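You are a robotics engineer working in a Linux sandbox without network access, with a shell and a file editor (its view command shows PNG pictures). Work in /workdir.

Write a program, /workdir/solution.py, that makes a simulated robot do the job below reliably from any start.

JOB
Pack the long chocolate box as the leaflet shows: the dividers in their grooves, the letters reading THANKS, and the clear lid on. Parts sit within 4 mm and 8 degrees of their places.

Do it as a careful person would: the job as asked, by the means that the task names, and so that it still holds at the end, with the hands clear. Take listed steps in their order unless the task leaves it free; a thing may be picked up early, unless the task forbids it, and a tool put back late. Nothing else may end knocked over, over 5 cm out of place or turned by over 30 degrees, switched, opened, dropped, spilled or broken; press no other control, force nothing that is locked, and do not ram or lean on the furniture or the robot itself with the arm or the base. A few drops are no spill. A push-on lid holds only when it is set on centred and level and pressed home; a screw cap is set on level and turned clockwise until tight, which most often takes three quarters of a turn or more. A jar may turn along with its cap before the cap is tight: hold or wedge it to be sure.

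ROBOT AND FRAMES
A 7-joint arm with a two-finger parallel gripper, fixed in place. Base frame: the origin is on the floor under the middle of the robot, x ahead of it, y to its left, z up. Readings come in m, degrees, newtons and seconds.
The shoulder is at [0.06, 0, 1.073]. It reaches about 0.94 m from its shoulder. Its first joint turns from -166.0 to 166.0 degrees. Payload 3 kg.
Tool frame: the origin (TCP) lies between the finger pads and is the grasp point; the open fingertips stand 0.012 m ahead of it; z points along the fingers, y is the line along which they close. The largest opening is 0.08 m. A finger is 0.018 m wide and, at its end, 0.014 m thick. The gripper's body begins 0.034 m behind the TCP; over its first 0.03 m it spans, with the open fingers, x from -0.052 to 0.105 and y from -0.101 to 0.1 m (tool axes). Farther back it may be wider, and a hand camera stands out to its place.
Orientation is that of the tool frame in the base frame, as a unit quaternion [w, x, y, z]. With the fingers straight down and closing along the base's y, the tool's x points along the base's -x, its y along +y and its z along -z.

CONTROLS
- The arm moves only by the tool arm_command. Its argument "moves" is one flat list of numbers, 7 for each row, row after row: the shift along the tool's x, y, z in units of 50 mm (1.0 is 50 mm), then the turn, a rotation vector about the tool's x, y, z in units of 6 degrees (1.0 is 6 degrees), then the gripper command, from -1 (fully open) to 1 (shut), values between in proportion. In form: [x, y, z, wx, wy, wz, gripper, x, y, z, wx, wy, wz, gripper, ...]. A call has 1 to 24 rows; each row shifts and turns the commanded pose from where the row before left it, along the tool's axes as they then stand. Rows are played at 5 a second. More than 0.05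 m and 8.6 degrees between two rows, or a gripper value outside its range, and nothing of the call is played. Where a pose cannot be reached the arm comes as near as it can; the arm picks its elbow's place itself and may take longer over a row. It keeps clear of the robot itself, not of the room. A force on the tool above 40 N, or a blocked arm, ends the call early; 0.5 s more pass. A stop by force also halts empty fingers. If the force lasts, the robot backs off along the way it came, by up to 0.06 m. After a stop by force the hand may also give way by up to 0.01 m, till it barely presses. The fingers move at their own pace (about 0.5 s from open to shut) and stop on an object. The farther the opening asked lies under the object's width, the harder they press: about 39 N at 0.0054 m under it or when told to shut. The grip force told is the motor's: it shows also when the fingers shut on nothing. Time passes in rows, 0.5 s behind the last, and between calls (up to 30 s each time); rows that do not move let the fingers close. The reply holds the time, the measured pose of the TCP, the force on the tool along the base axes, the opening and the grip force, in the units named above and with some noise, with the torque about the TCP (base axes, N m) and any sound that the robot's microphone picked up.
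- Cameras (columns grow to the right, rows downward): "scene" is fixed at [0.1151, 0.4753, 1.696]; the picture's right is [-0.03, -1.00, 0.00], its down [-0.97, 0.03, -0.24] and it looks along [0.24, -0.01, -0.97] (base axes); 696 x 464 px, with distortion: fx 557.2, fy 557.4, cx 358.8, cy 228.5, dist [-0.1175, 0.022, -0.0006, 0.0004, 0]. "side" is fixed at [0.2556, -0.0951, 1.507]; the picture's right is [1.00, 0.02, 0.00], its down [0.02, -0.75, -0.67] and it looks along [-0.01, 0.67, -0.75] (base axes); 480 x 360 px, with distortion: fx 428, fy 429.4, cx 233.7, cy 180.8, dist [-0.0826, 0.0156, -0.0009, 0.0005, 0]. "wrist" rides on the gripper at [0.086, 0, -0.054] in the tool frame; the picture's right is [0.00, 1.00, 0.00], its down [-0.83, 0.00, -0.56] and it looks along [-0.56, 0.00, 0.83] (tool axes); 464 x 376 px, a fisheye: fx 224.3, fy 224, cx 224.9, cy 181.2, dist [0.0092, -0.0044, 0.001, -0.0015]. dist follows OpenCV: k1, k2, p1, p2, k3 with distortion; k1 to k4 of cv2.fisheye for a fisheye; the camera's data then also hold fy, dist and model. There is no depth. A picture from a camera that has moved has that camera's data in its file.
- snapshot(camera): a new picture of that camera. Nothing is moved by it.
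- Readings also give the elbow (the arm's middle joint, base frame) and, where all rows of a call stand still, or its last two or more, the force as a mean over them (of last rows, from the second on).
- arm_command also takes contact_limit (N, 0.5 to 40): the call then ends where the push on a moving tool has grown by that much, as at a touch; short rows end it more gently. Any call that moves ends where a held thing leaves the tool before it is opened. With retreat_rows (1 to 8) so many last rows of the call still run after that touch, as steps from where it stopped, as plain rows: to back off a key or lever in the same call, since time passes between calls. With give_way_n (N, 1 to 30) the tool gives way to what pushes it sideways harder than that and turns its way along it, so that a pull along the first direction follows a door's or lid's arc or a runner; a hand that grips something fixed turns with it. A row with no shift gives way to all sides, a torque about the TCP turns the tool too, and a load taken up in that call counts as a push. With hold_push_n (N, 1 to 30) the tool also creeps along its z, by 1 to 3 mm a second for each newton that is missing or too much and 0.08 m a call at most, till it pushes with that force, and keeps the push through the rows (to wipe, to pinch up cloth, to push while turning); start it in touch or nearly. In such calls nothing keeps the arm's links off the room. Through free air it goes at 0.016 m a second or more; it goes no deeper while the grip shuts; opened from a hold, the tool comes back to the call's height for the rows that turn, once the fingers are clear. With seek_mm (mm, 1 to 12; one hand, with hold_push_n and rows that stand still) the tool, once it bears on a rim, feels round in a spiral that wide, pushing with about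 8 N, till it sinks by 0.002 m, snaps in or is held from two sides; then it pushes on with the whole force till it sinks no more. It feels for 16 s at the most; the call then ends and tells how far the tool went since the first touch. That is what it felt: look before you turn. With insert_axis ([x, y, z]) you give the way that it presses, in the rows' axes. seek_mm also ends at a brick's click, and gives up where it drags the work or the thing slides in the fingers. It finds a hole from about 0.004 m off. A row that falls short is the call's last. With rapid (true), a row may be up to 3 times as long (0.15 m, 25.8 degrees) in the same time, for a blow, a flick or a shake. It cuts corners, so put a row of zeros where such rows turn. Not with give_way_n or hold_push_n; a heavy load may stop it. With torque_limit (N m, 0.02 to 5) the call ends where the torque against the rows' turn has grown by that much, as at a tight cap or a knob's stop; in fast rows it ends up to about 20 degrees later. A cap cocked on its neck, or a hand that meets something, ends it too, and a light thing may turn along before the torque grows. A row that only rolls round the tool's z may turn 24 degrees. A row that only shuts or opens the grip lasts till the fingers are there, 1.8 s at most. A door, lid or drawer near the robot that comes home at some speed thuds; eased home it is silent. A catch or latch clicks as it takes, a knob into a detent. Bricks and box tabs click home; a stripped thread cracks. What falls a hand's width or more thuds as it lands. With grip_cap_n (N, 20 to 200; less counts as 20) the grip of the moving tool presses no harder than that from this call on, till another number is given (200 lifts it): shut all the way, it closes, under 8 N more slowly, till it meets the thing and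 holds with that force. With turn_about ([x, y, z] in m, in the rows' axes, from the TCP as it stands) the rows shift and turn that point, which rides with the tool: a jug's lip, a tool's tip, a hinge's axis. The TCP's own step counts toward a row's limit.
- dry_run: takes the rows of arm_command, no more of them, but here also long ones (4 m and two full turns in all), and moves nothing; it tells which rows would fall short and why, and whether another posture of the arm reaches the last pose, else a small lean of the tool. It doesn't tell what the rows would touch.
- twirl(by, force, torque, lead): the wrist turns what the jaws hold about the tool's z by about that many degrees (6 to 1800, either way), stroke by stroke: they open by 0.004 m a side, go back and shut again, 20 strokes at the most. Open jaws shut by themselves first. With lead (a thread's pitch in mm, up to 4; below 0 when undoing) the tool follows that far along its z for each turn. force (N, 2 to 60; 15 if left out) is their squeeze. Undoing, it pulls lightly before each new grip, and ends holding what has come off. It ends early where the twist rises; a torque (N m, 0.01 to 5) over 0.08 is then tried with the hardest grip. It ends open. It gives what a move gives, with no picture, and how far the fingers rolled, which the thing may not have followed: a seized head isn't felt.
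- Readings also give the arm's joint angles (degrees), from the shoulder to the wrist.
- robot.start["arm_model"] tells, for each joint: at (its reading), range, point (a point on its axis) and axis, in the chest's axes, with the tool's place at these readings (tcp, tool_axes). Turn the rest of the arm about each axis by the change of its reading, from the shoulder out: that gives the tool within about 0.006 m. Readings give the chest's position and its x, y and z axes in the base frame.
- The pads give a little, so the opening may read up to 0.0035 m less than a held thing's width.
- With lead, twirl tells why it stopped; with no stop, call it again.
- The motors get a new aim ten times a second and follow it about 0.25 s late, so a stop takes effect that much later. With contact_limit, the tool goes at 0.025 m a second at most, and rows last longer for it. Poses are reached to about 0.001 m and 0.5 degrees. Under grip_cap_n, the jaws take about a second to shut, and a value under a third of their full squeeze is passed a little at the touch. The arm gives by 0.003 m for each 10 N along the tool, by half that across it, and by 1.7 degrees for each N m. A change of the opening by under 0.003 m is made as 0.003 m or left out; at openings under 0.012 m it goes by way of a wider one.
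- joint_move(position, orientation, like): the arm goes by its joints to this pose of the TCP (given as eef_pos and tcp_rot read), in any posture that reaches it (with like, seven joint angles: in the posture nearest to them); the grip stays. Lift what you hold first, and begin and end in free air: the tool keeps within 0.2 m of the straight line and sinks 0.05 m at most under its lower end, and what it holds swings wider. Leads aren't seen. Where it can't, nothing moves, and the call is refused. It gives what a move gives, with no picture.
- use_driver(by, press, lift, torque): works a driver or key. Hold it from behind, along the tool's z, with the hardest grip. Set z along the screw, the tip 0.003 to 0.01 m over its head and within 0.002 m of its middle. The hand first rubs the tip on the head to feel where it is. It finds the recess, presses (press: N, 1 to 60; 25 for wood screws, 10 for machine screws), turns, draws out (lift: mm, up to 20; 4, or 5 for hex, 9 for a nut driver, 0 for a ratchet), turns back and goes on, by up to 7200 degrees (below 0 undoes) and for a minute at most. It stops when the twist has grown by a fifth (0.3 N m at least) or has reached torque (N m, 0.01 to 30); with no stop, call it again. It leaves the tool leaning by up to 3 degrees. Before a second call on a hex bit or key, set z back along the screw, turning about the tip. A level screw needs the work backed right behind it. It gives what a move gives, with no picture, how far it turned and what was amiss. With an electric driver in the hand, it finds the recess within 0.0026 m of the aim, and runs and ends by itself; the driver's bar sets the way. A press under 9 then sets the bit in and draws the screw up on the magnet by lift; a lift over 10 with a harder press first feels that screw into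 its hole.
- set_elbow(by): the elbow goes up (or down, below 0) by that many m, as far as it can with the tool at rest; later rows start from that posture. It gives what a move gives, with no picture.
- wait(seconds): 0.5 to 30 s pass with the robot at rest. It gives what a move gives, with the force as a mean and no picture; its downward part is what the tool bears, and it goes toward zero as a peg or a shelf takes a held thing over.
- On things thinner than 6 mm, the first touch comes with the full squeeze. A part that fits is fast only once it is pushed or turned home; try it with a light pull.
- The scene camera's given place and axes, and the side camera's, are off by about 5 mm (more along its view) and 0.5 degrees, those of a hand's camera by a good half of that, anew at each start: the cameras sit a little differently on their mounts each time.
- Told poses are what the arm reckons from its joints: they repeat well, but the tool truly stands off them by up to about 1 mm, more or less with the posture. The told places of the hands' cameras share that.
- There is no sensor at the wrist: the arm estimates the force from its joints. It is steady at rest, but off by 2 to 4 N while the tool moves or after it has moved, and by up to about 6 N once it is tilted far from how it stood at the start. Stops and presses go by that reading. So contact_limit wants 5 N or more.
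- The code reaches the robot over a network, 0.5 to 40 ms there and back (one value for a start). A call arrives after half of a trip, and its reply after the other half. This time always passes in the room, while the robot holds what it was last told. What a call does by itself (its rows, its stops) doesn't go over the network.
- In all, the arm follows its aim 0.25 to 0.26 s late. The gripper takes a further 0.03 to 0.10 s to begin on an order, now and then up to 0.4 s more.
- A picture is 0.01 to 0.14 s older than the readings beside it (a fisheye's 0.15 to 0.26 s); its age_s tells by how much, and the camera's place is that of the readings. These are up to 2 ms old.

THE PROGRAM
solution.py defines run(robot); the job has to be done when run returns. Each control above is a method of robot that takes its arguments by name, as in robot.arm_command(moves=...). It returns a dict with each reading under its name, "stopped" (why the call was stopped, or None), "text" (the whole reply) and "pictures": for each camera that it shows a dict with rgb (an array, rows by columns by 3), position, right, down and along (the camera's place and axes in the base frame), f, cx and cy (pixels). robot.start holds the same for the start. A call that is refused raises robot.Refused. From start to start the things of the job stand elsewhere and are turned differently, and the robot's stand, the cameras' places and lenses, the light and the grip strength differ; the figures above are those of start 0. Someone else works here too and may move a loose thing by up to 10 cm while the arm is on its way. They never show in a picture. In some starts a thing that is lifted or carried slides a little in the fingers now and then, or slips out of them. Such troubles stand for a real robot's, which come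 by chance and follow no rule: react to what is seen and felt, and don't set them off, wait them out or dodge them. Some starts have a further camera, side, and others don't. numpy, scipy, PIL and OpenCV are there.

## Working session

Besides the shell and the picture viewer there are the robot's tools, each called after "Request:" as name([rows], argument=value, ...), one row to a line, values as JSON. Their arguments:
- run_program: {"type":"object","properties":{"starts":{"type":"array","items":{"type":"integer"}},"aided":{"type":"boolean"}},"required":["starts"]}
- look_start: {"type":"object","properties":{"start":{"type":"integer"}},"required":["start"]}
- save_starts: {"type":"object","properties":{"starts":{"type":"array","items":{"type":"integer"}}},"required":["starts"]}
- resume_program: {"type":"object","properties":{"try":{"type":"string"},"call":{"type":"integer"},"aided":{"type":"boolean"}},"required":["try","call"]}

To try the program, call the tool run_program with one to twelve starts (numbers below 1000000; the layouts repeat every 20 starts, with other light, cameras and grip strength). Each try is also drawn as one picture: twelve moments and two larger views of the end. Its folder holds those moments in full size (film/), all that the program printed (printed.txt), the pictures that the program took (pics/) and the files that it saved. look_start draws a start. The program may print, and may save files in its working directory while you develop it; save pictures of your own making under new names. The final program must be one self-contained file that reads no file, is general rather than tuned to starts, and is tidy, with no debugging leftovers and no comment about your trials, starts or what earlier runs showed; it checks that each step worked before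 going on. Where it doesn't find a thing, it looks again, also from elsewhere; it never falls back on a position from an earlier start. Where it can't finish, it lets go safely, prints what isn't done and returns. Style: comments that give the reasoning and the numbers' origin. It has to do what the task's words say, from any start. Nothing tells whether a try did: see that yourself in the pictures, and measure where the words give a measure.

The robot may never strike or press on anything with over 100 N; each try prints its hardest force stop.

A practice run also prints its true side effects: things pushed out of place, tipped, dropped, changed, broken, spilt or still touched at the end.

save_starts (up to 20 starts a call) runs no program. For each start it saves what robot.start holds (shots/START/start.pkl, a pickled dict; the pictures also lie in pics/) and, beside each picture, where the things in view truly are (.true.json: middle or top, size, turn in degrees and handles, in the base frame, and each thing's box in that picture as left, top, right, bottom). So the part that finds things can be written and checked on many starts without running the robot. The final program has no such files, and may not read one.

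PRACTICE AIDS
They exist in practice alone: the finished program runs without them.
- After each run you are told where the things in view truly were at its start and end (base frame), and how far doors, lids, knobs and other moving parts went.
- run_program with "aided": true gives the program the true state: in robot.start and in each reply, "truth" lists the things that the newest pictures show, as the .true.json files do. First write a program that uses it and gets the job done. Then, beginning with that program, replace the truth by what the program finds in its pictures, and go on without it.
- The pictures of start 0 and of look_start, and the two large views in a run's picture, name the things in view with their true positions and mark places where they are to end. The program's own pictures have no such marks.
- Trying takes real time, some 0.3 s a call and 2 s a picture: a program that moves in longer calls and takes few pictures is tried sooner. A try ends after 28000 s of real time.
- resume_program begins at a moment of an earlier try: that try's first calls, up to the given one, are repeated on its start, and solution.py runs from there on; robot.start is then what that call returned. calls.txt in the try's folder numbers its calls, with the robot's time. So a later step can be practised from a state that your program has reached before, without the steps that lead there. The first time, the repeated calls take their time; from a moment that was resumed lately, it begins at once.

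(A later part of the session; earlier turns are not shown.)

Request:
run_program(starts=[553,555,556,557,558,559,560,561,562,563,564,565], aided=false)

```text
start 553: the program ran to its end; ended at 499 s after 406 calls; force stops 0; side effects: none; picture: runs/084_start553/film.png
truly, at the start (base frame, m): long chocolate box middle [0.288, 0.37, 0.729], turned -121.0 degrees; card divider middle [0.106, 0.584, 0.743], turned -8.0 degrees; card divider middle [0.111, 0.62, 0.743], turned -8.0 degrees; card divider middle [0.116, 0.656, 0.743], turned -8.0 degrees; card divider middle [0.122, 0.691, 0.743], turned -8.0 degrees; card divider middle [0.127, 0.727, 0.743], turned -8.0 degrees; pink letter chocolate middle [0.206, 0.437, 0.732], turned 16.0 degrees; yellow letter chocolate middle [0.483, 0.401, 0.74], turned -105.0 degrees; green letter chocolate middle [0.299, 0.201, 0.732], turned 27.0 degrees; blue letter chocolate middle [0.627, 0.438, 0.732], turned -83.0 degrees; orange letter chocolate middle [0.365, 0.183, 0.732], turned 58.0 degrees; purple letter chocolate middle [0.212, 0.51, 0.732], turned 18.0 degrees; clear chocolate box lid middle [0.348, 0.552, 0.736], turned -49.0 degrees; divider rack middle [0.116, 0.656, 0.729], turned -8.0 degrees
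truly, at the end (base frame, m): long chocolate box middle [0.283, 0.371, 0.729], turned -121.0 degrees; card divider middle [0.32, 0.432, 0.737], turned -31.0 degrees; card divider middle [0.302, 0.401, 0.737], turned -31.0 degrees; card divider middle [0.283, 0.371, 0.737], turned -31.0 degrees; card divider middle [0.265, 0.34, 0.737], turned -31.0 degrees; card divider middle [0.246, 0.31, 0.737], turned -31.0 degrees; pink letter chocolate middle [0.329, 0.447, 0.736], turned -122.0 degrees; yellow letter chocolate middle [0.311, 0.417, 0.736], turned -121.0 degrees; green letter chocolate middle [0.292, 0.385, 0.736], turned -121.0 degrees; blue letter chocolate middle [0.274, 0.356, 0.736], turned -121.0 degrees; orange letter chocolate middle [0.255, 0.325, 0.736], turned -121.0 degrees; purple letter chocolate middle [0.237, 0.295, 0.736], turned 58.0 degrees; clear chocolate box lid middle [0.283, 0.371, 0.74], turned -121.0 degrees; setting board middle [0.451, 0.3, 0.724], turned -46.0 degrees; divider rack middle [0.117, 0.655, 0.729], turned -8.0 degrees; chocolate leaflet middle [0.462, 0.655, 0.853], turned -46.0 degrees
Trouble: the part slipped out of the fingers.
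The box is packed.

start 555: the program ran to its end; ended at 513 s after 411 calls; force stops 0; side effects: none; picture: runs/084_start555/film.png
truly, at the start (base frame, m): long chocolate box middle [0.297, 0.354, 0.729], turned 139.0 degrees; card divider middle [0.144, 0.644, 0.743], turned -32.0 degrees; card divider middle [0.163, 0.675, 0.743], turned -32.0 degrees; card divider middle [0.182, 0.705, 0.743], turned -32.0 degrees; card divider middle [0.201, 0.736, 0.743], turned -32.0 degrees; card divider middle [0.22, 0.767, 0.743], turned -32.0 degrees; pink letter chocolate middle [0.35, 0.494, 0.732], turned 130.0 degrees; yellow letter chocolate middle [0.35, 0.57, 0.732], turned 109.0 degrees; green letter chocolate middle [0.25, 0.516, 0.732], turned 123.0 degrees; blue letter chocolate middle [0.251, 0.601, 0.732], turned -30.0 degrees; orange letter chocolate middle [0.168, 0.527, 0.732], turned 174.0 degrees; purple letter chocolate middle [0.529, 0.423, 0.74], turned -137.0 degrees; clear chocolate box lid middle [0.411, 0.638, 0.736], turned -42.0 degrees; setting board middle [0.48, 0.395, 0.724], turned -42.0 degrees; chocolate leaflet middle [0.506, 0.757, 0.853], turned -45.0 degrees
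truly, at the end (base frame, m): long chocolate box middle [0.327, 0.343, 0.729], turned 139.0 degrees; card divider middle [0.273, 0.389, 0.737], turned -131.0 degrees; card divider middle [0.3, 0.366, 0.737], turned -131.0 degrees; card divider middle [0.327, 0.342, 0.737], turned -131.0 degrees; card divider middle [0.354, 0.319, 0.737], turned -131.0 degrees; card divider middle [0.38, 0.296, 0.737], turned -131.0 degrees; pink letter chocolate middle [0.259, 0.402, 0.736], turned -41.0 degrees; yellow letter chocolate middle [0.286, 0.378, 0.736], turned 138.0 degrees; green letter chocolate middle [0.314, 0.354, 0.736], turned -40.0 degrees; blue letter chocolate middle [0.34, 0.331, 0.736], turned -40.0 degrees; orange letter chocolate middle [0.366, 0.308, 0.736], turned -42.0 degrees; purple letter chocolate middle [0.394, 0.284, 0.736], turned -40.0 degrees; clear chocolate box lid middle [0.326, 0.343, 0.74], turned -41.0 degrees; setting board middle [0.48, 0.395, 0.724], turned -42.0 degrees; divider rack middle [0.181, 0.704, 0.729], turned -32.0 degrees
truly, parts that move: top small-parts cabinet drawer slides from 0 (shut) to 315 (open) mm: 0 at the start, 0 to 0 on the way, 0 at the end
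Trouble: the box is not to be seen.
The box is packed.

start 556: the program ran to its end; ended at 463 s after 380 calls; force stops 0; side effects: none; picture: runs/084_start556/film.png
truly, at the start (base frame, m): long chocolate box middle [0.401, -0.257, 0.729], turned -136.0 degrees; card divider middle [0.458, 0.023, 0.743], turned -144.0 degrees; card divider middle [0.479, -0.006, 0.743], turned -144.0 degrees; card divider middle [0.5, -0.035, 0.743], turned -144.0 degrees; card divider middle [0.521, -0.064, 0.743], turned -144.0 degrees; card divider middle [0.542, -0.094, 0.743], turned -144.0 degrees; pink letter chocolate middle [0.176, -0.271, 0.732], turned -7.0 degrees; yellow letter chocolate middle [0.321, -0.239, 0.732], turned -98.0 degrees; green letter chocolate middle [0.226, -0.228, 0.732], turned -35.0 degrees; blue letter chocolate middle [0.347, -0.518, 0.732], turned 13.0 degrees; orange letter chocolate middle [0.403, -0.352, 0.732], turned 140.0 degrees; purple letter chocolate middle [0.334, -0.125, 0.732], turned -16.0 degrees; clear chocolate box lid middle [0.505, -0.334, 0.736], turned -134.0 degrees; sealed wafer carton middle [0.059, -0.719, 0.791], turned -150.0 degrees; setting board middle [0.262, -0.396, 0.724], turned -135.0 degrees
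truly, at the end (base frame, m): long chocolate box middle [0.403, -0.261, 0.729], turned -136.0 degrees; card divider middle [0.454, -0.211, 0.737], turned 134.0 degrees; card divider middle [0.429, -0.236, 0.737], turned 134.0 degrees; card divider middle [0.403, -0.261, 0.737], turned 134.0 degrees; card divider middle [0.378, -0.286, 0.737], turned 134.0 degrees; card divider middle [0.352, -0.31, 0.737], turned 134.0 degrees; pink letter chocolate middle [0.467, -0.201, 0.736], turned -136.0 degrees; yellow letter chocolate middle [0.442, -0.224, 0.736], turned -136.0 degrees; green letter chocolate middle [0.416, -0.249, 0.736], turned -136.0 degrees; blue letter chocolate middle [0.392, -0.273, 0.736], turned 44.0 degrees; orange letter chocolate middle [0.365, -0.298, 0.736], turned -136.0 degrees; purple letter chocolate middle [0.339, -0.323, 0.736], turned 44.0 degrees; clear chocolate box lid middle [0.403, -0.26, 0.74], turned -136.0 degrees; setting board middle [0.262, -0.396, 0.724], turned -135.0 degrees; divider rack middle [0.5, -0.035, 0.729], turned -145.0 degrees; chocolate leaflet middle [0.593, -0.471, 0.853], turned -135.0 degrees
truly, parts that move: top small-parts cabinet drawer slides from 0 (shut) to 315 (open) mm: 0 at the start, 0 to 0 on the way, 0 at the end
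The box is packed.

start 557: the program ran to its end; ended at 511 s after 418 calls; force stops 0; side effects: none; picture: runs/084_start557/film.png
truly, at the start (base frame, m): long chocolate box middle [0.375, 0.427, 0.729], turned 52.0 degrees; card divider middle [0.158, 0.615, 0.743], turned -77.0 degrees; card divider middle [0.193, 0.624, 0.743], turned -77.0 degrees; card divider middle [0.228, 0.632, 0.743], turned -77.0 degrees; card divider middle [0.263, 0.64, 0.743], turned -77.0 degrees; card divider middle [0.298, 0.648, 0.743], turned -77.0 degrees; pink letter chocolate middle [0.472, 0.329, 0.74], turned 0.0 degrees; yellow letter chocolate middle [0.435, 0.232, 0.732], turned 124.0 degrees; green letter chocolate middle [0.361, 0.539, 0.732], turned 117.0 degrees; blue letter chocolate middle [0.664, 0.438, 0.732], turned -121.0 degrees; orange letter chocolate middle [0.611, 0.47, 0.732], turned -17.0 degrees; purple letter chocolate middle [0.267, 0.489, 0.732], turned -144.0 degrees; clear chocolate box lid middle [0.442, 0.612, 0.736], turned -45.0 degrees; setting board middle [0.502, 0.368, 0.724], turned -45.0 degrees; divider rack middle [0.228, 0.632, 0.729], turned -77.0 degrees; chocolate leaflet middle [0.566, 0.707, 0.853], turned -45.0 degrees
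truly, at the end (base frame, m): long chocolate box middle [0.373, 0.426, 0.729], turned 52.0 degrees; card divider middle [0.417, 0.482, 0.737], turned -38.0 degrees; card divider middle [0.395, 0.454, 0.737], turned -38.0 degrees; card divider middle [0.351, 0.398, 0.737], turned -38.0 degrees; card divider middle [0.329, 0.37, 0.737], turned -38.0 degrees; pink letter chocolate middle [0.427, 0.495, 0.736], turned -128.0 degrees; yellow letter chocolate middle [0.405, 0.468, 0.736], turned 52.0 degrees; green letter chocolate middle [0.384, 0.44, 0.736], turned -128.0 degrees; blue letter chocolate middle [0.361, 0.412, 0.736], turned -128.0 degrees; orange letter chocolate middle [0.341, 0.384, 0.736], turned -129.0 degrees; purple letter chocolate middle [0.319, 0.356, 0.736], turned -129.0 degrees; clear chocolate box lid middle [0.373, 0.426, 0.74], turned -128.0 degrees; divider rack middle [0.227, 0.632, 0.729], turned -76.0 degrees; setting board middle [0.502, 0.368, 0.724], turned -45.0 degrees; chocolate leaflet middle [0.566, 0.707, 0.853], turned -45.0 degrees
Trouble: the T is not to be seen.
The box is packed.

start 558: the program ran to its end; ended at 622 s after 513 calls; force stops 1, the hardest at 40 N; side effects: none; picture: runs/084_start558/film.png
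truly, at the start (base frame, m): long chocolate box middle [0.331, 0.426, 0.729], turned -160.0 degrees; card divider middle [0.135, 0.627, 0.743], turned -33.0 degrees; card divider middle [0.155, 0.657, 0.743], turned -33.0 degrees; card divider middle [0.175, 0.688, 0.743], turned -33.0 degrees; card divider middle [0.194, 0.718, 0.743], turned -33.0 degrees; card divider middle [0.214, 0.748, 0.743], turned -33.0 degrees; pink letter chocolate middle [0.253, 0.291, 0.732], turned -20.0 degrees; yellow letter chocolate middle [0.63, 0.448, 0.732], turned 160.0 degrees; green letter chocolate middle [0.368, 0.217, 0.732], turned -112.0 degrees; blue letter chocolate middle [0.191, 0.46, 0.732], turned 106.0 degrees; orange letter chocolate middle [0.593, 0.409, 0.732], turned -129.0 degrees; purple letter chocolate middle [0.476, 0.231, 0.737], turned -44.0 degrees; clear chocolate box lid middle [0.407, 0.576, 0.736], turned -45.0 degrees; divider rack middle [0.175, 0.688, 0.729], turned -33.0 degrees; setting board middle [0.467, 0.332, 0.724], turned -45.0 degrees; chocolate leaflet middle [0.503, 0.686, 0.853], turned -47.0 degrees
truly, at the end (base frame, m): long chocolate box middle [0.332, 0.43, 0.729], turned -159.0 degrees; card divider middle [0.265, 0.405, 0.737], turned -69.0 degrees; card divider middle [0.298, 0.417, 0.737], turned -69.0 degrees; card divider middle [0.332, 0.43, 0.737], turned -69.0 degrees; card divider middle [0.365, 0.443, 0.737], turned -69.0 degrees; card divider middle [0.399, 0.455, 0.737], turned -69.0 degrees; pink letter chocolate middle [0.249, 0.399, 0.736], turned 21.0 degrees; yellow letter chocolate middle [0.282, 0.411, 0.736], turned 21.0 degrees; green letter chocolate middle [0.316, 0.423, 0.736], turned 21.0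 degrees; blue letter chocolate middle [0.348, 0.436, 0.736], turned 20.0 degrees; orange letter chocolate middle [0.382, 0.448, 0.736], turned 21.0 degrees; purple letter chocolate middle [0.414, 0.461, 0.736], turned 20.0 degrees; clear chocolate box lid middle [0.331, 0.429, 0.74], turned 21.0 degrees; setting board middle [0.467, 0.332, 0.724], turned -45.0 degrees; divider rack middle [0.175, 0.687, 0.729], turned -33.0 degrees; chocolate leaflet middle [0.503, 0.686, 0.853], turned -47.0 degrees
Trouble: the part slipped out of the fingers.
Trouble: the S did not go in.
Trouble: the arm stopped: stopped in row 11: the force on the tool passed its limit at 40 N (the readings are from after the stop); the commanded pose is now the measured one.
Trouble: the lid is not to be seen.
The box is packed.

start 559: the program ran to its end; ended at 493 s after 389 calls; force stops 0; side effects: none; picture: runs/084_start559/film.png
truly, at the start (base frame, m): long chocolate box middle [0.507, 0.18, 0.729], turned -90.0 degrees; card divider middle [0.494, 0.387, 0.743], turned -96.0 degrees; card divider middle [0.53, 0.383, 0.743], turned -96.0 degrees; card divider middle [0.565, 0.379, 0.743], turned -96.0 degrees; card divider middle [0.601, 0.375, 0.743], turned -96.0 degrees; card divider middle [0.637, 0.371, 0.743], turned -96.0 degrees; pink letter chocolate middle [0.435, 0.057, 0.732], turned 101.0 degrees; yellow letter chocolate middle [0.427, 0.254, 0.732], turned 167.0 degrees; green letter chocolate middle [0.639, -0.129, 0.739], turned -136.0 degrees; blue letter chocolate middle [0.612, 0.27, 0.732], turned 36.0 degrees; orange letter chocolate middle [0.588, 0.128, 0.732], turned -164.0 degrees; purple letter chocolate middle [0.583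, 0.061, 0.732], turned -176.0 degrees; clear chocolate box lid middle [0.693, 0.173, 0.736], turned -90.0 degrees; setting board middle [0.55, -0.062, 0.724], turned -87.0 degrees; sealed wafer carton middle [0.65, -0.417, 0.791], turned -105.0 degrees
truly, at the end (base frame, m): long chocolate box middle [0.513, 0.178, 0.729], turned -90.0 degrees; card divider middle [0.512, 0.25, 0.737], turned 180.0 degrees; card divider middle [0.513, 0.214, 0.737], turned -180.0 degrees; card divider middle [0.512, 0.179, 0.737], turned 180.0 degrees; card divider middle [0.513, 0.143, 0.737], turned 180.0 degrees; card divider middle [0.513, 0.107, 0.737], turned 180.0 degrees; pink letter chocolate middle [0.512, 0.266, 0.736], turned -89.0 degrees; yellow letter chocolate middle [0.512, 0.23, 0.736], turned 91.0 degrees; green letter chocolate middle [0.513, 0.195, 0.736], turned -90.0 degrees; blue letter chocolate middle [0.512, 0.16, 0.736], turned 90.0 degrees; orange letter chocolate middle [0.513, 0.124, 0.736], turned -90.0 degrees; purple letter chocolate middle [0.513, 0.089, 0.736], turned -90.0 degrees; clear chocolate box lid middle [0.512, 0.179, 0.74], turned -90.0 degrees; divider rack middle [0.564, 0.379, 0.729], turned -96.0 degrees; setting board middle [0.55, -0.062, 0.724], turned -87.0 degrees; chocolate leaflet middle [0.843, 0.158, 0.853], turned -91.0 degrees
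truly, parts that move: top small-parts cabinet drawer slides from 0 (shut) to 315 (open) mm: 0 at the start, 0 to 0 on the way, 0 at the end
Trouble: the leaflet is not to be seen.
The box is packed.

start 560: the program ran to its end; ended at 511 s after 418 calls; force stops 0; side effects: none; picture: runs/084_start560/film.png
truly, at the start (base frame, m): long chocolate box middle [0.325, 0.52, 0.729], turned -64.0 degrees; card divider middle [0.198, 0.667, 0.743], turned -55.0 degrees; card divider middle [0.227, 0.687, 0.743], turned -55.0 degrees; card divider middle [0.257, 0.708, 0.743], turned -55.0 degrees; card divider middle [0.286, 0.728, 0.743], turned -55.0 degrees; card divider middle [0.316, 0.749, 0.743], turned -55.0 degrees; pink letter chocolate middle [0.316, 0.373, 0.732], turned 110.0 degrees; yellow letter chocolate middle [0.376, 0.279, 0.732], turned 66.0 degrees; green letter chocolate middle [0.336, 0.316, 0.732], turned 141.0 degrees; blue letter chocolate middle [0.167, 0.514, 0.732], turned 32.0 degrees; orange letter chocolate middle [0.463, 0.321, 0.74], turned 57.0 degrees; purple letter chocolate middle [0.57, 0.499, 0.732], turned -90.0 degrees; clear chocolate box lid middle [0.432, 0.598, 0.736], turned -39.0 degrees; setting board middle [0.502, 0.368, 0.724], turned -45.0 degrees
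truly, at the end (base frame, m): long chocolate box middle [0.329, 0.52, 0.729], turned -64.0 degrees; card divider middle [0.298, 0.584, 0.737], turned -154.0 degrees; card divider middle [0.314, 0.552, 0.737], turned -155.0 degrees; card divider middle [0.329, 0.52, 0.737], turned -154.0 degrees; card divider middle [0.345, 0.488, 0.737], turned -154.0 degrees; card divider middle [0.36, 0.456, 0.737], turned -155.0 degrees; pink letter chocolate middle [0.29, 0.6, 0.736], turned -64.0 degrees; yellow letter chocolate middle [0.306, 0.568, 0.736], turned 116.0 degrees; green letter chocolate middle [0.322, 0.535, 0.736], turned -64.0 degrees; blue letter chocolate middle [0.336, 0.504, 0.736], turned -64.0 degrees; orange letter chocolate middle [0.353, 0.472, 0.736], turned -65.0 degrees; purple letter chocolate middle [0.368, 0.439, 0.736], turned -65.0 degrees; clear chocolate box lid middle [0.329, 0.52, 0.74], turned -64.0 degrees; divider rack middle [0.257, 0.708, 0.729], turned -56.0 degrees; setting board middle [0.502, 0.368, 0.724], turned -45.0 degrees; chocolate leaflet middle [0.528, 0.737, 0.853], turned -46.0 degrees
truly, parts that move: top small-parts cabinet drawer slides from 0 (shut) to 315 (open) mm: 0 at the start, 0 to 0 on the way, 0 at the end
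The box is packed.

start 561: the program ran to its end; ended at 466 s after 385 calls; force stops 0; side effects: none; picture: runs/084_start561/film.png
truly, at the start (base frame, m): long chocolate box middle [0.374, 0.546, 0.729], turned -46.0 degrees; card divider middle [0.146, 0.606, 0.743], turned -25.0 degrees; card divider middle [0.161, 0.639, 0.743], turned -25.0 degrees; card divider middle [0.177, 0.671, 0.743], turned -25.0 degrees; card divider middle [0.192, 0.704, 0.743], turned -25.0 degrees; card divider middle [0.207, 0.736, 0.743], turned -25.0 degrees; pink letter chocolate middle [0.549, 0.302, 0.737], turned 141.0 degrees; yellow letter chocolate middle [0.44, 0.615, 0.732], turned -50.0 degrees; green letter chocolate middle [0.331, 0.331, 0.732], turned -80.0 degrees; blue letter chocolate middle [0.26, 0.374, 0.732], turned 18.0 degrees; orange letter chocolate middle [0.482, 0.429, 0.74], turned 62.0 degrees; purple letter chocolate middle [0.531, 0.534, 0.732], turned -119.0 degrees; clear chocolate box lid middle [0.272, 0.478, 0.736], turned 134.0 degrees; setting board middle [0.501, 0.367, 0.724], turned -48.0 degrees; chocolate leaflet middle [0.541, 0.719, 0.853], turned -46.0 degrees; divider rack middle [0.177, 0.671, 0.729], turned -25.0 degrees
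truly, at the end (base frame, m): long chocolate box middle [0.376, 0.548, 0.729], turned -45.0 degrees; card divider middle [0.326, 0.598, 0.737], turned -135.0 degrees; card divider middle [0.351, 0.573, 0.737], turned -135.0 degrees; card divider middle [0.376, 0.548, 0.737], turned -135.0 degrees; card divider middle [0.401, 0.523, 0.737], turned -135.0 degrees; card divider middle [0.426, 0.497, 0.737], turned -135.0 degrees; pink letter chocolate middle [0.314, 0.611, 0.736], turned -46.0 degrees; yellow letter chocolate middle [0.339, 0.586, 0.736], turned -45.0 degrees; green letter chocolate middle [0.364, 0.56, 0.736], turned -45.0 degrees; blue letter chocolate middle [0.389, 0.535, 0.736], turned -45.0 degrees; orange letter chocolate middle [0.414, 0.51, 0.736], turned -45.0 degrees; purple letter chocolate middle [0.439, 0.485, 0.736], turned -45.0 degrees; clear chocolate box lid middle [0.375, 0.548, 0.74], turned 135.0 degrees; setting board middle [0.501, 0.367, 0.724], turned -48.0 degrees; divider rack middle [0.176, 0.671, 0.729], turned -25.0 degrees; chocolate leaflet middle [0.541, 0.719, 0.853], turned -46.0 degrees
truly, parts that move: top small-parts cabinet drawer slides from 0 (shut) to 315 (open) mm: 0 at the start, 0 to 0 on the way, 0 at the end
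Trouble: the part slipped out of the fingers.
The box is packed.

start 562: the program ran to its end; ended at 494 s after 403 calls; force stops 0; side effects: none; picture: runs/084_start562/film.png
truly, at the start (base frame, m): long chocolate box middle [0.061, 0.703, 0.729], turned 57.0 degrees; card divider middle [0.105, 0.545, 0.743], turned -32.0 degrees; card divider middle [0.124, 0.576, 0.743], turned -32.0 degrees; card divider middle [0.143, 0.606, 0.743], turned -32.0 degrees; card divider middle [0.163, 0.637, 0.743], turned -32.0 degrees; card divider middle [0.182, 0.667, 0.743], turned -32.0 degrees; pink letter chocolate middle [0.231, 0.572, 0.732], turned 83.0 degrees; yellow letter chocolate middle [0.449, 0.281, 0.738], turned 99.0 degrees; green letter chocolate middle [0.312, 0.501, 0.732], turned 12.0 degrees; blue letter chocolate middle [0.268, 0.378, 0.732], turned -72.0 degrees; orange letter chocolate middle [0.231, 0.429, 0.732], turned 36.0 degrees; purple letter chocolate middle [0.547, 0.508, 0.732], turned -171.0 degrees; clear chocolate box lid middle [0.363, 0.622, 0.736], turned -42.0 degrees; divider rack middle [0.143, 0.606, 0.729], turned -32.0 degrees; setting board middle [0.431, 0.368, 0.724], turned -45.0 degrees
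truly, at the end (base frame, m): long chocolate box middle [0.06, 0.706, 0.729], turned 57.0 degrees; card divider middle [0.099, 0.766, 0.737], turned -33.0 degrees; card divider middle [0.079, 0.735, 0.737], turned -33.0 degrees; card divider middle [0.06, 0.705, 0.737], turned -33.0 degrees; card divider middle [0.04, 0.676, 0.737], turned -33.0 degrees; card divider middle [0.022, 0.646, 0.737], turned -32.0 degrees; pink letter chocolate middle [0.108, 0.781, 0.736], turned -123.0 degrees; yellow letter chocolate middle [0.089, 0.751, 0.736], turned -123.0 degrees; green letter chocolate middle [0.07, 0.721, 0.736], turned -122.0 degrees; blue letter chocolate middle [0.05, 0.691, 0.736], turned -122.0 degrees; orange letter chocolate middle [0.032, 0.661, 0.736], turned -123.0 degrees; purple letter chocolate middle [0.012, 0.631, 0.736], turned -122.0 degrees; clear chocolate box lid middle [0.06, 0.705, 0.74], turned 57.0 degrees; divider rack middle [0.142, 0.605, 0.729], turned -32.0 degrees; chocolate leaflet middle [0.434, 0.759, 0.853], turned -46.0 degrees
truly, parts that move: top small-parts cabinet drawer slides from 0 (shut) to 315 (open) mm: 0 at the start, 0 to 0 on the way, 0 at the end
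Trouble: the part slipped out of the fingers.
The box is packed.

start 563: the program ran to its end; ended at 504 s after 398 calls; force stops 0; side effects: none; picture: runs/084_start563/film.png
truly, at the start (base frame, m): long chocolate box middle [0.333, 0.165, 0.729], turned -87.0 degrees; card divider middle [0.28, 0.33, 0.743], turned -86.0 degrees; card divider middle [0.315, 0.332, 0.743], turned -86.0 degrees; card divider middle [0.351, 0.335, 0.743], turned -86.0 degrees; card divider middle [0.387, 0.337, 0.743], turned -86.0 degrees; card divider middle [0.423, 0.339, 0.743], turned -86.0 degrees; pink letter chocolate middle [0.396, -0.18, 0.736], turned 174.0 degrees; yellow letter chocolate middle [0.36, -0.017, 0.736], turned -90.0 degrees; green letter chocolate middle [0.424, 0.069, 0.732], turned -21.0 degrees; blue letter chocolate middle [0.456, 0.006, 0.732], turned -167.0 degrees; orange letter chocolate middle [0.291, -0.025, 0.732], turned -74.0 degrees; purple letter chocolate middle [0.262, 0.029, 0.732], turned 77.0 degrees; clear chocolate box lid middle [0.55, 0.151, 0.736], turned -87.0 degrees; chocolate leaflet middle [0.699, 0.12, 0.853], turned -90.0 degrees; divider rack middle [0.351, 0.335, 0.729], turned -86.0 degrees; setting board middle [0.429, -0.102, 0.724], turned -93.0 degrees
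truly, at the end (base frame, m): long chocolate box middle [0.343, 0.164, 0.729], turned -85.0 degrees; card divider middle [0.337, 0.235, 0.737], turned -175.0 degrees; card divider middle [0.34, 0.2, 0.737], turned -175.0 degrees; card divider middle [0.343, 0.164, 0.737], turned -175.0 degrees; card divider middle [0.346, 0.128, 0.737], turned -175.0 degrees; card divider middle [0.349, 0.093, 0.737], turned -175.0 degrees; pink letter chocolate middle [0.336, 0.253, 0.736], turned -84.0 degrees; yellow letter chocolate middle [0.338, 0.216, 0.736], turned -85.0 degrees; green letter chocolate middle [0.342, 0.181, 0.736], turned -85.0 degrees; blue letter chocolate middle [0.344, 0.146, 0.736], turned -85.0 degrees; orange letter chocolate middle [0.348, 0.111, 0.736], turned -85.0 degrees; purple letter chocolate middle [0.351, 0.076, 0.736], turned 95.0 degrees; clear chocolate box lid middle [0.343, 0.165, 0.74], turned -85.0 degrees; divider rack middle [0.352, 0.335, 0.729], turned -87.0 degrees; chocolate leaflet middle [0.699, 0.12, 0.853], turned -90.0 degrees; setting board middle [0.429, -0.102, 0.724], turned -93.0 degrees
truly, parts that move: top small-parts cabinet drawer slides from 0 (shut) to 315 (open) mm: 0 at the start, 0 to 0 on the way, 0 at the end
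The box is packed.

start 564: the program ran to its end; ended at 558 s after 442 calls; force stops 0; side effects: none; picture: runs/084_start564/film.png
truly, at the start (base frame, m): long chocolate box middle [0.419, 0.15, 0.729], turned -42.0 degrees; card divider middle [0.391, 0.324, 0.743], turned -92.0 degrees; card divider middle [0.427, 0.323, 0.743], turned -92.0 degrees; card divider middle [0.463, 0.322, 0.743], turned -92.0 degrees; card divider middle [0.499, 0.32, 0.743], turned -92.0 degrees; card divider middle [0.535, 0.319, 0.743], turned -92.0 degrees; pink letter chocolate middle [0.522, -0.034, 0.732], turned -86.0 degrees; yellow letter chocolate middle [0.396, -0.227, 0.737], turned 162.0 degrees; green letter chocolate middle [0.33, -0.177, 0.732], turned -90.0 degrees; blue letter chocolate middle [0.595, -0.068, 0.732], turned 64.0 degrees; orange letter chocolate middle [0.409, 0.013, 0.732], turned 148.0 degrees; purple letter chocolate middle [0.446, -0.111, 0.74], turned -152.0 degrees; clear chocolate box lid middle [0.589, 0.09, 0.736], turned -90.0 degrees; divider rack middle [0.463, 0.322, 0.729], turned -92.0 degrees; chocolate leaflet middle [0.745, 0.056, 0.853], turned -92.0 degrees
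truly, at the end (base frame, m): long chocolate box middle [0.417, 0.146, 0.729], turned -39.0 degrees; card divider middle [0.362, 0.191, 0.737], turned -129.0 degrees; card divider middle [0.39, 0.168, 0.737], turned -129.0 degrees; card divider middle [0.417, 0.146, 0.737], turned -129.0 degrees; card divider middle [0.445, 0.123, 0.737], turned -129.0 degrees; card divider middle [0.472, 0.1, 0.737], turned -129.0 degrees; pink letter chocolate middle [0.349, 0.202, 0.736], turned -39.0 degrees; yellow letter chocolate middle [0.376, 0.179, 0.736], turned -38.0 degrees; green letter chocolate middle [0.403, 0.157, 0.736], turned -39.0 degrees; blue letter chocolate middle [0.432, 0.134, 0.736], turned 141.0 degrees; orange letter chocolate middle [0.458, 0.113, 0.736], turned -39.0 degrees; purple letter chocolate middle [0.486, 0.089, 0.736], turned -39.0 degrees; clear chocolate box lid middle [0.417, 0.145, 0.74], turned -39.0 degrees; divider rack middle [0.465, 0.323, 0.729], turned -91.0 degrees; chocolate leaflet middle [0.745, 0.056, 0.853], turned -92.0 degrees; setting board middle [0.465, -0.145, 0.724], turned -90.0 degrees
truly, parts that move: top small-parts cabinet drawer slides from 0 (shut) to 315 (open) mm: 0 at the start, 0 to 0 on the way, 0 at the end
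Trouble: the part slipped out of the fingers.
Trouble: the divider did not show in its groove.
The box is packed.

start 565: the program ran to its end; ended at 417 s after 356 calls; force stops 0; side effects: none; picture: runs/084_start565/film.png
truly, at the start (base frame, m): long chocolate box middle [0.394, -0.182, 0.729], turned -65.0 degrees; card divider middle [0.523, -0.041, 0.743], turned -149.0 degrees; card divider middle [0.541, -0.072, 0.743], turned -149.0 degrees; card divider middle [0.56, -0.102, 0.743], turned -149.0 degrees; card divider middle [0.579, -0.133, 0.743], turned -149.0 degrees; card divider middle [0.598, -0.164, 0.743], turned -149.0 degrees; pink letter chocolate middle [0.151, -0.29, 0.732], turned -153.0 degrees; yellow letter chocolate middle [0.177, -0.229, 0.732], turned -4.0 degrees; green letter chocolate middle [0.271, -0.244, 0.732], turned 60.0 degrees; blue letter chocolate middle [0.381, -0.494, 0.732], turned -7.0 degrees; orange letter chocolate middle [0.217, -0.464, 0.736], turned -140.0 degrees; purple letter chocolate middle [0.395, -0.327, 0.732], turned 138.0 degrees; clear chocolate box lid middle [0.505, -0.32, 0.736], turned -131.0 degrees; divider rack middle [0.56, -0.102, 0.729], turned -149.0 degrees; setting board middle [0.257, -0.391, 0.724], turned -134.0 degrees; chocolate leaflet middle [0.618, -0.443, 0.853], turned -135.0 degrees
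truly, at the end (base frame, m): long chocolate box middle [0.399, -0.182, 0.729], turned -66.0 degrees; card divider middle [0.37, -0.117, 0.737], turned -156.0 degrees; card divider middle [0.385, -0.149, 0.737], turned -156.0 degrees; card divider middle [0.399, -0.182, 0.737], turned -156.0 degrees; card divider middle [0.414, -0.214, 0.737], turned -156.0 degrees; card divider middle [0.428, -0.247, 0.737], turned -156.0 degrees; pink letter chocolate middle [0.363, -0.102, 0.736], turned -66.0 degrees; yellow letter chocolate middle [0.378, -0.133, 0.736], turned 114.0 degrees; green letter chocolate middle [0.392, -0.165, 0.736], turned -66.0 degrees; blue letter chocolate middle [0.406, -0.198, 0.736], turned -65.0 degrees; orange letter chocolate middle [0.421, -0.231, 0.736], turned -65.0 degrees; purple letter chocolate middle [0.435, -0.262, 0.736], turned 114.0 degrees; clear chocolate box lid middle [0.399, -0.182, 0.74], turned -66.0 degrees; divider rack middle [0.561, -0.102, 0.729], turned -148.0 degrees; chocolate leaflet middle [0.618, -0.443, 0.853], turned -135.0 degrees; setting board middle [0.257, -0.391, 0.724], turned -134.0 degrees
truly, parts that move: top small-parts cabinet drawer slides from 0 (shut) to 315 (open) mm: 0 at the start, 0 to 0 on the way, 0 at the end
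The box is packed.
```

View /workdir/runs/084_start557/film.png

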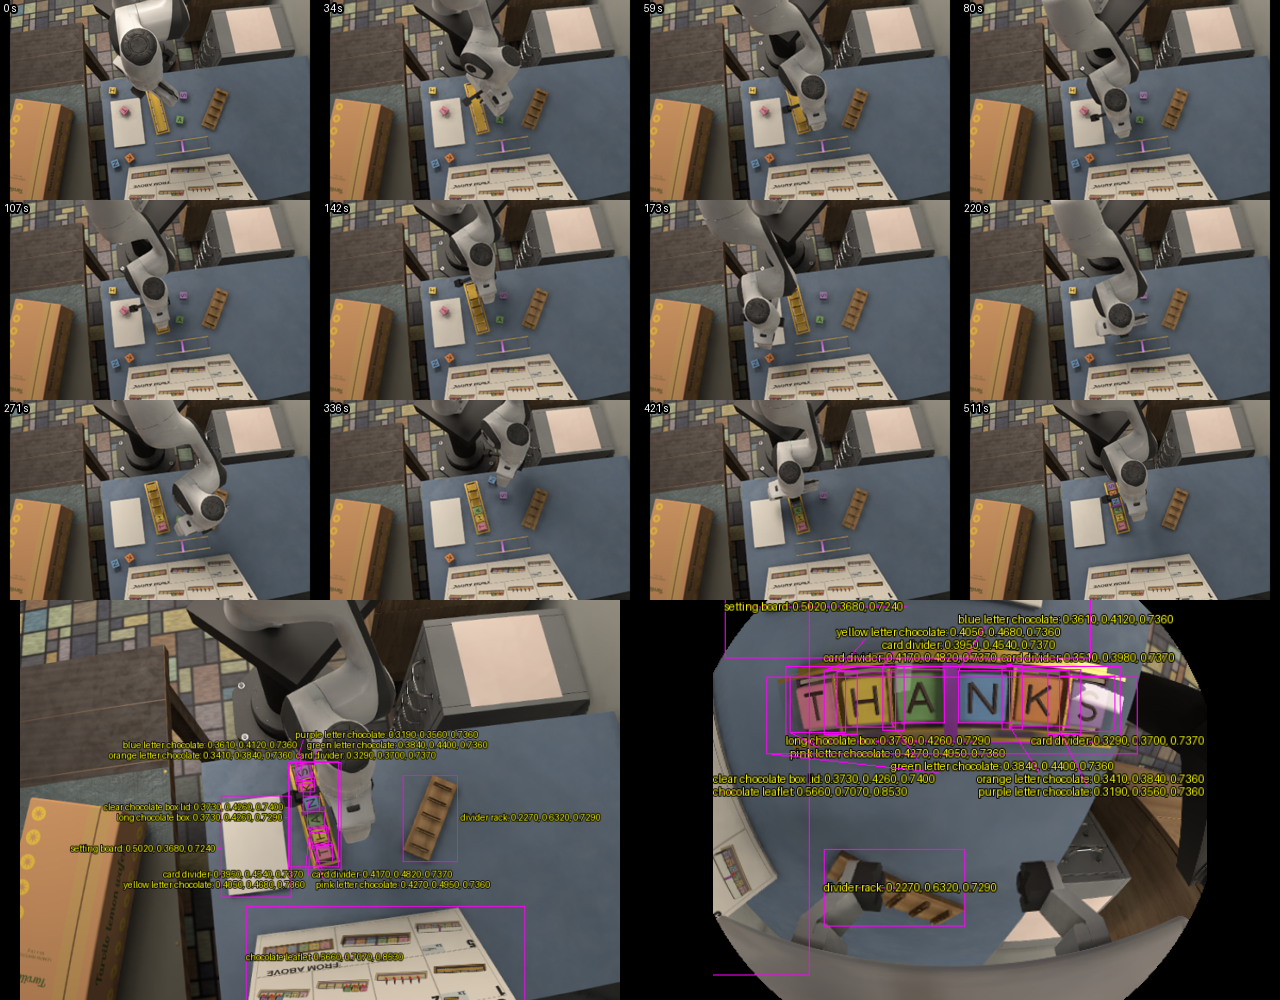

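View /workdir/runs/084_start558/film.png

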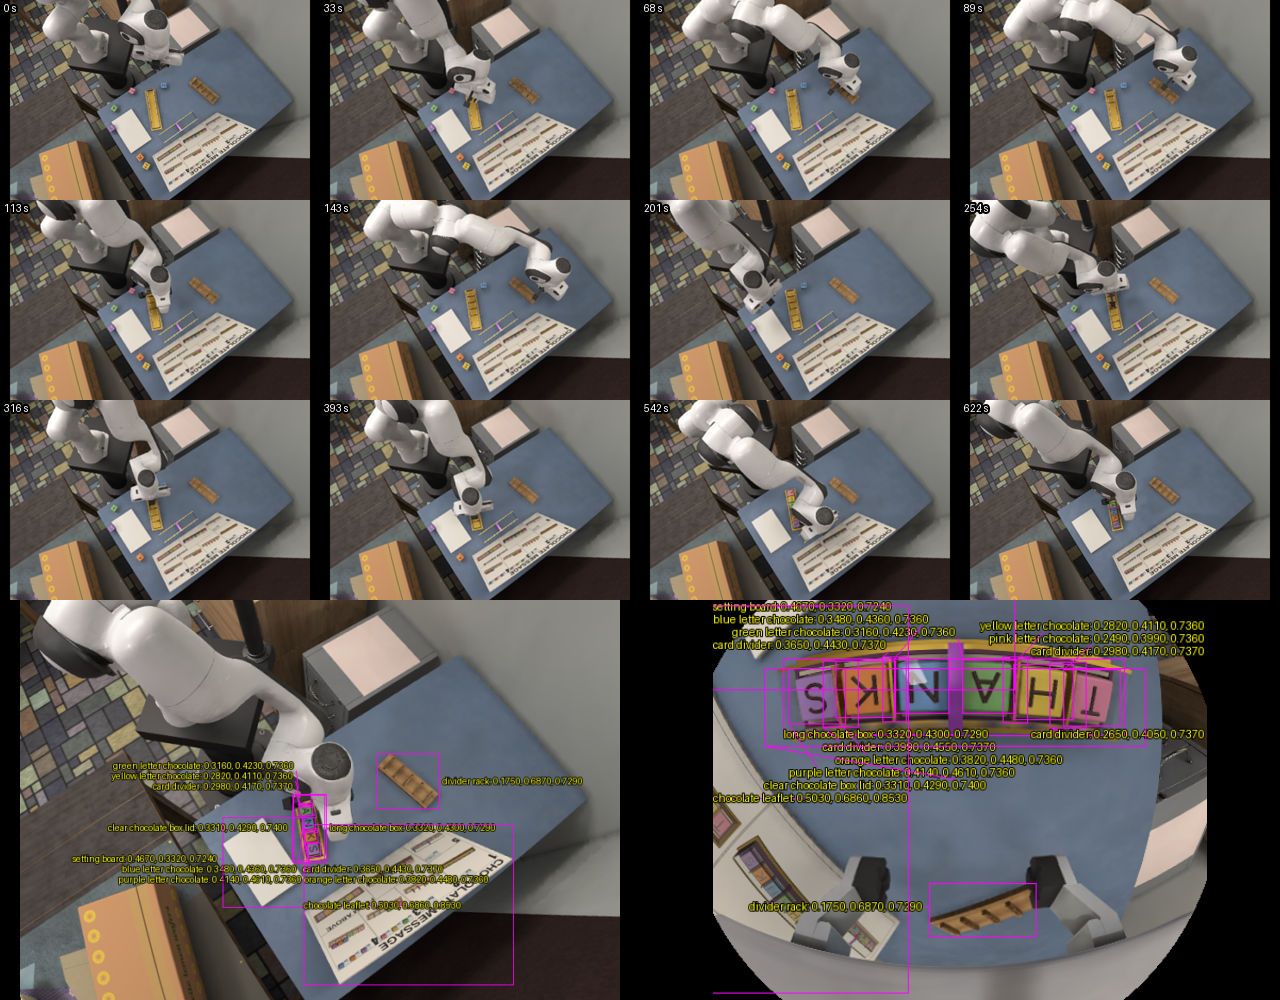

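```bash
cd /workdir && ls runs/084_start557 runs/084_start557/film; ls runs/084_start557/pics | grep png | tail -40 | tr '\n' ' '; echo; grep -n -i "stop\|thud" runs/084_start558/calls.txt | cut -c1-220 | tail -20; head -5 runs/084_start558/calls.txt | cut -c1-300; cat t2.py
```

```text
runs/084_start557:
calls.txt
film
film.png
pics
printed.txt
solution.py

runs/084_start557/film:
00_0s.png
01_34s.png
02_59s.png
03_80s.png
04_107s.png
05_142s.png
06_173s.png
07_220s.png
08_271s.png
09_336s.png
10_421s.png
11_511s.png
248_wrist.png 252_wrist.png 255_wrist.png 260_wrist.png 267_wrist.png 271_wrist.png 275_wrist.png 283_wrist.png 287_wrist.png 290_wrist.png 294_wrist.png 309_wrist.png 312_wrist.png 317_wrist.png 324_wrist.png 328_wrist.png 336_wrist.png 340_wrist.png 343_wrist.png 347_wrist.png 362_wrist.png 365_wrist.png 370_wrist.png 377_wrist.png 381_wrist.png 389_wrist.png 393_wrist.png 396_wrist.png 400_wrist.png 407_wrist.png 412_wrist.png 419_wrist.png 423_wrist.png 426_wrist.png 429_wrist.png 434_wrist.png 442_wrist.png 450_wrist.png 454_wrist.png 460_wrist.png 
1 0.9 s arm_command
2 0.9 s dry_run
3 4.1 s arm_command
4 4.1 s snapshot
5 4.1 s dry_run
from rp import *
import sys
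r=Run(sys.argv[1]); n=len(r.P); print(n)
a,b=int(sys.argv[2]),int(sys.argv[3]); k=float(sys.argv[4]) if len(sys.argv)>4 else 1
ims=[]
for i in range(a%n,(b-1)%n+1):
    im=up(r.P[i]['rgb'],k).copy(); cv2.putText(im,str(i),(4,16),0,.55,(255,255,0),1); ims.append(im)
save('b.png',grid(ims,int(4/k)))
```

```bash
cd /workdir && python - <<'E'
import cv2,glob,numpy as np,os
def g(run,sel,out,cols=4,k=1):
    fs=sorted(glob.glob(f'runs/{run}/pics/*_wrist.png'))
    fs=sel(fs); ims=[]
    for f in fs:
        im=cv2.imread(f); im=cv2.resize(im,None,fx=k,fy=k,interpolation=cv2.INTER_CUBIC); cv2.putText(im,os.path.basename(f)[:3],(4,16),0,.55,(0,255,255),1); ims.append(im)
    while len(ims)%cols: ims.append(np.zeros_like(ims[0]))
    cv2.imwrite(out,np.vstack([np.hstack(ims[i:i+cols]) for i in range(0,len(ims),cols)]))
g('084_start557',lambda fs:[f for f in fs if os.path.basename(f)[:3] in('248','260','412','419')],'v/a.png',2,1.4)
g('084_start558',lambda fs:fs[-20:],'v/b.png',5,.8)
E
tail -110 runs/084_start558/calls.txt | tr '\n' ';'
```

```text
404 481.6 s snapshot;405 481.6 s dry_run;406 483.5 s arm_command;407 483.5 s snapshot;408 487.8 s arm_command;409 487.9 s dry_run;410 489.8 s arm_command;411 489.8 s snapshot;412 490.0 s dry_run;413 491.1 s arm_command;414 491.1 s snapshot;415 493.3 s arm_command;416 493.3 s dry_run;417 497.0 s arm_command;418 497.1 s snapshot;419 498.4 s arm_command;420 500.1 s arm_command;421 501.4 s arm_command;422 502.9 s arm_command;423 503.0 s dry_run;424 505.7 s arm_command;425 505.7 s snapshot;426 505.9 s dry_run;427 507.2 s arm_command;428 508.1 s arm_command;429 508.2 s snapshot;430 513.6 s arm_command;431 517.1 s arm_command;432 518.2 s arm_command;433 519.5 s arm_command;434 519.6 s dry_run;435 520.7 s arm_command;436 520.7 s snapshot;437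 521.7 s arm_command;438 521.8 s dry_run;439 526.5 s arm_command;440 526.5 s snapshot;441 526.5 s dry_run;442 528.5 s arm_command;443 528.5 s snapshot;444 528.5 s dry_run;445 530.4 s arm_command;446 530.4 s snapshot;447 536.4 s arm_command;448 536.4 s dry_run;449 539.1 s arm_command;450 539.1 s snapshot;451 540.3 s arm_command;452 542.0 s arm_command;453 544.6 s arm_command;454 545.5 s arm_command;455 545.5 s dry_run;456 549.1 s arm_command;457 549.1 s snapshot;458 549.1 s dry_run;459 551.0 s arm_command;460 551.0 s snapshot;461 551.1 s dry_run;462 553.0 s arm_command;463 553.0 s snapshot;464 557.2 s arm_command;465 557.2 s dry_run;466 560.4 s arm_command;467 560.4 s snapshot;468 560.4 s dry_run;469 562.3 s arm_command;470 562.3 s snapshot;471 562.4 s dry_run;472 564.3 s arm_command;473 564.3 s snapshot;474 569.9 s arm_command;475 569.9 s dry_run;476 572.6 s arm_command;477 572.6 s snapshot;478 573.9 s arm_command;479 575.6 s arm_command;480 578.1 s arm_command;481 581.8 s arm_command;482 582.9 s arm_command;483 584.1 s arm_command;484 584.1 s dry_run;485 587.8 s arm_command;486 587.8 s snapshot;487 587.9 s dry_run;488 591.0 s arm_command;489 591.0 s snapshot;490 591.1 s dry_run;491 593.6 s arm_command;492 593.6 s snapshot;493 595.2 s arm_command;494 595.2 s dry_run;495 599.5 s arm_command;496 599.5 s snapshot;497 600.9 s arm_command;498 602.6 s arm_command;499 604.4 s arm_command;500 606.0 s arm_command;501 606.0 s dry_run;502 608.3 s arm_command;503 608.3 s snapshot;504 608.5 s dry_run;505 609.8 s arm_command;506 610.7 s arm_command;507 610.7 s snapshot;508 616.0 s arm_command;509 617.1 s arm_command;510 618.4 s arm_command;511 618.4 s dry_run;512 622.1 s arm_command;513 622.1 s snapshot;
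```

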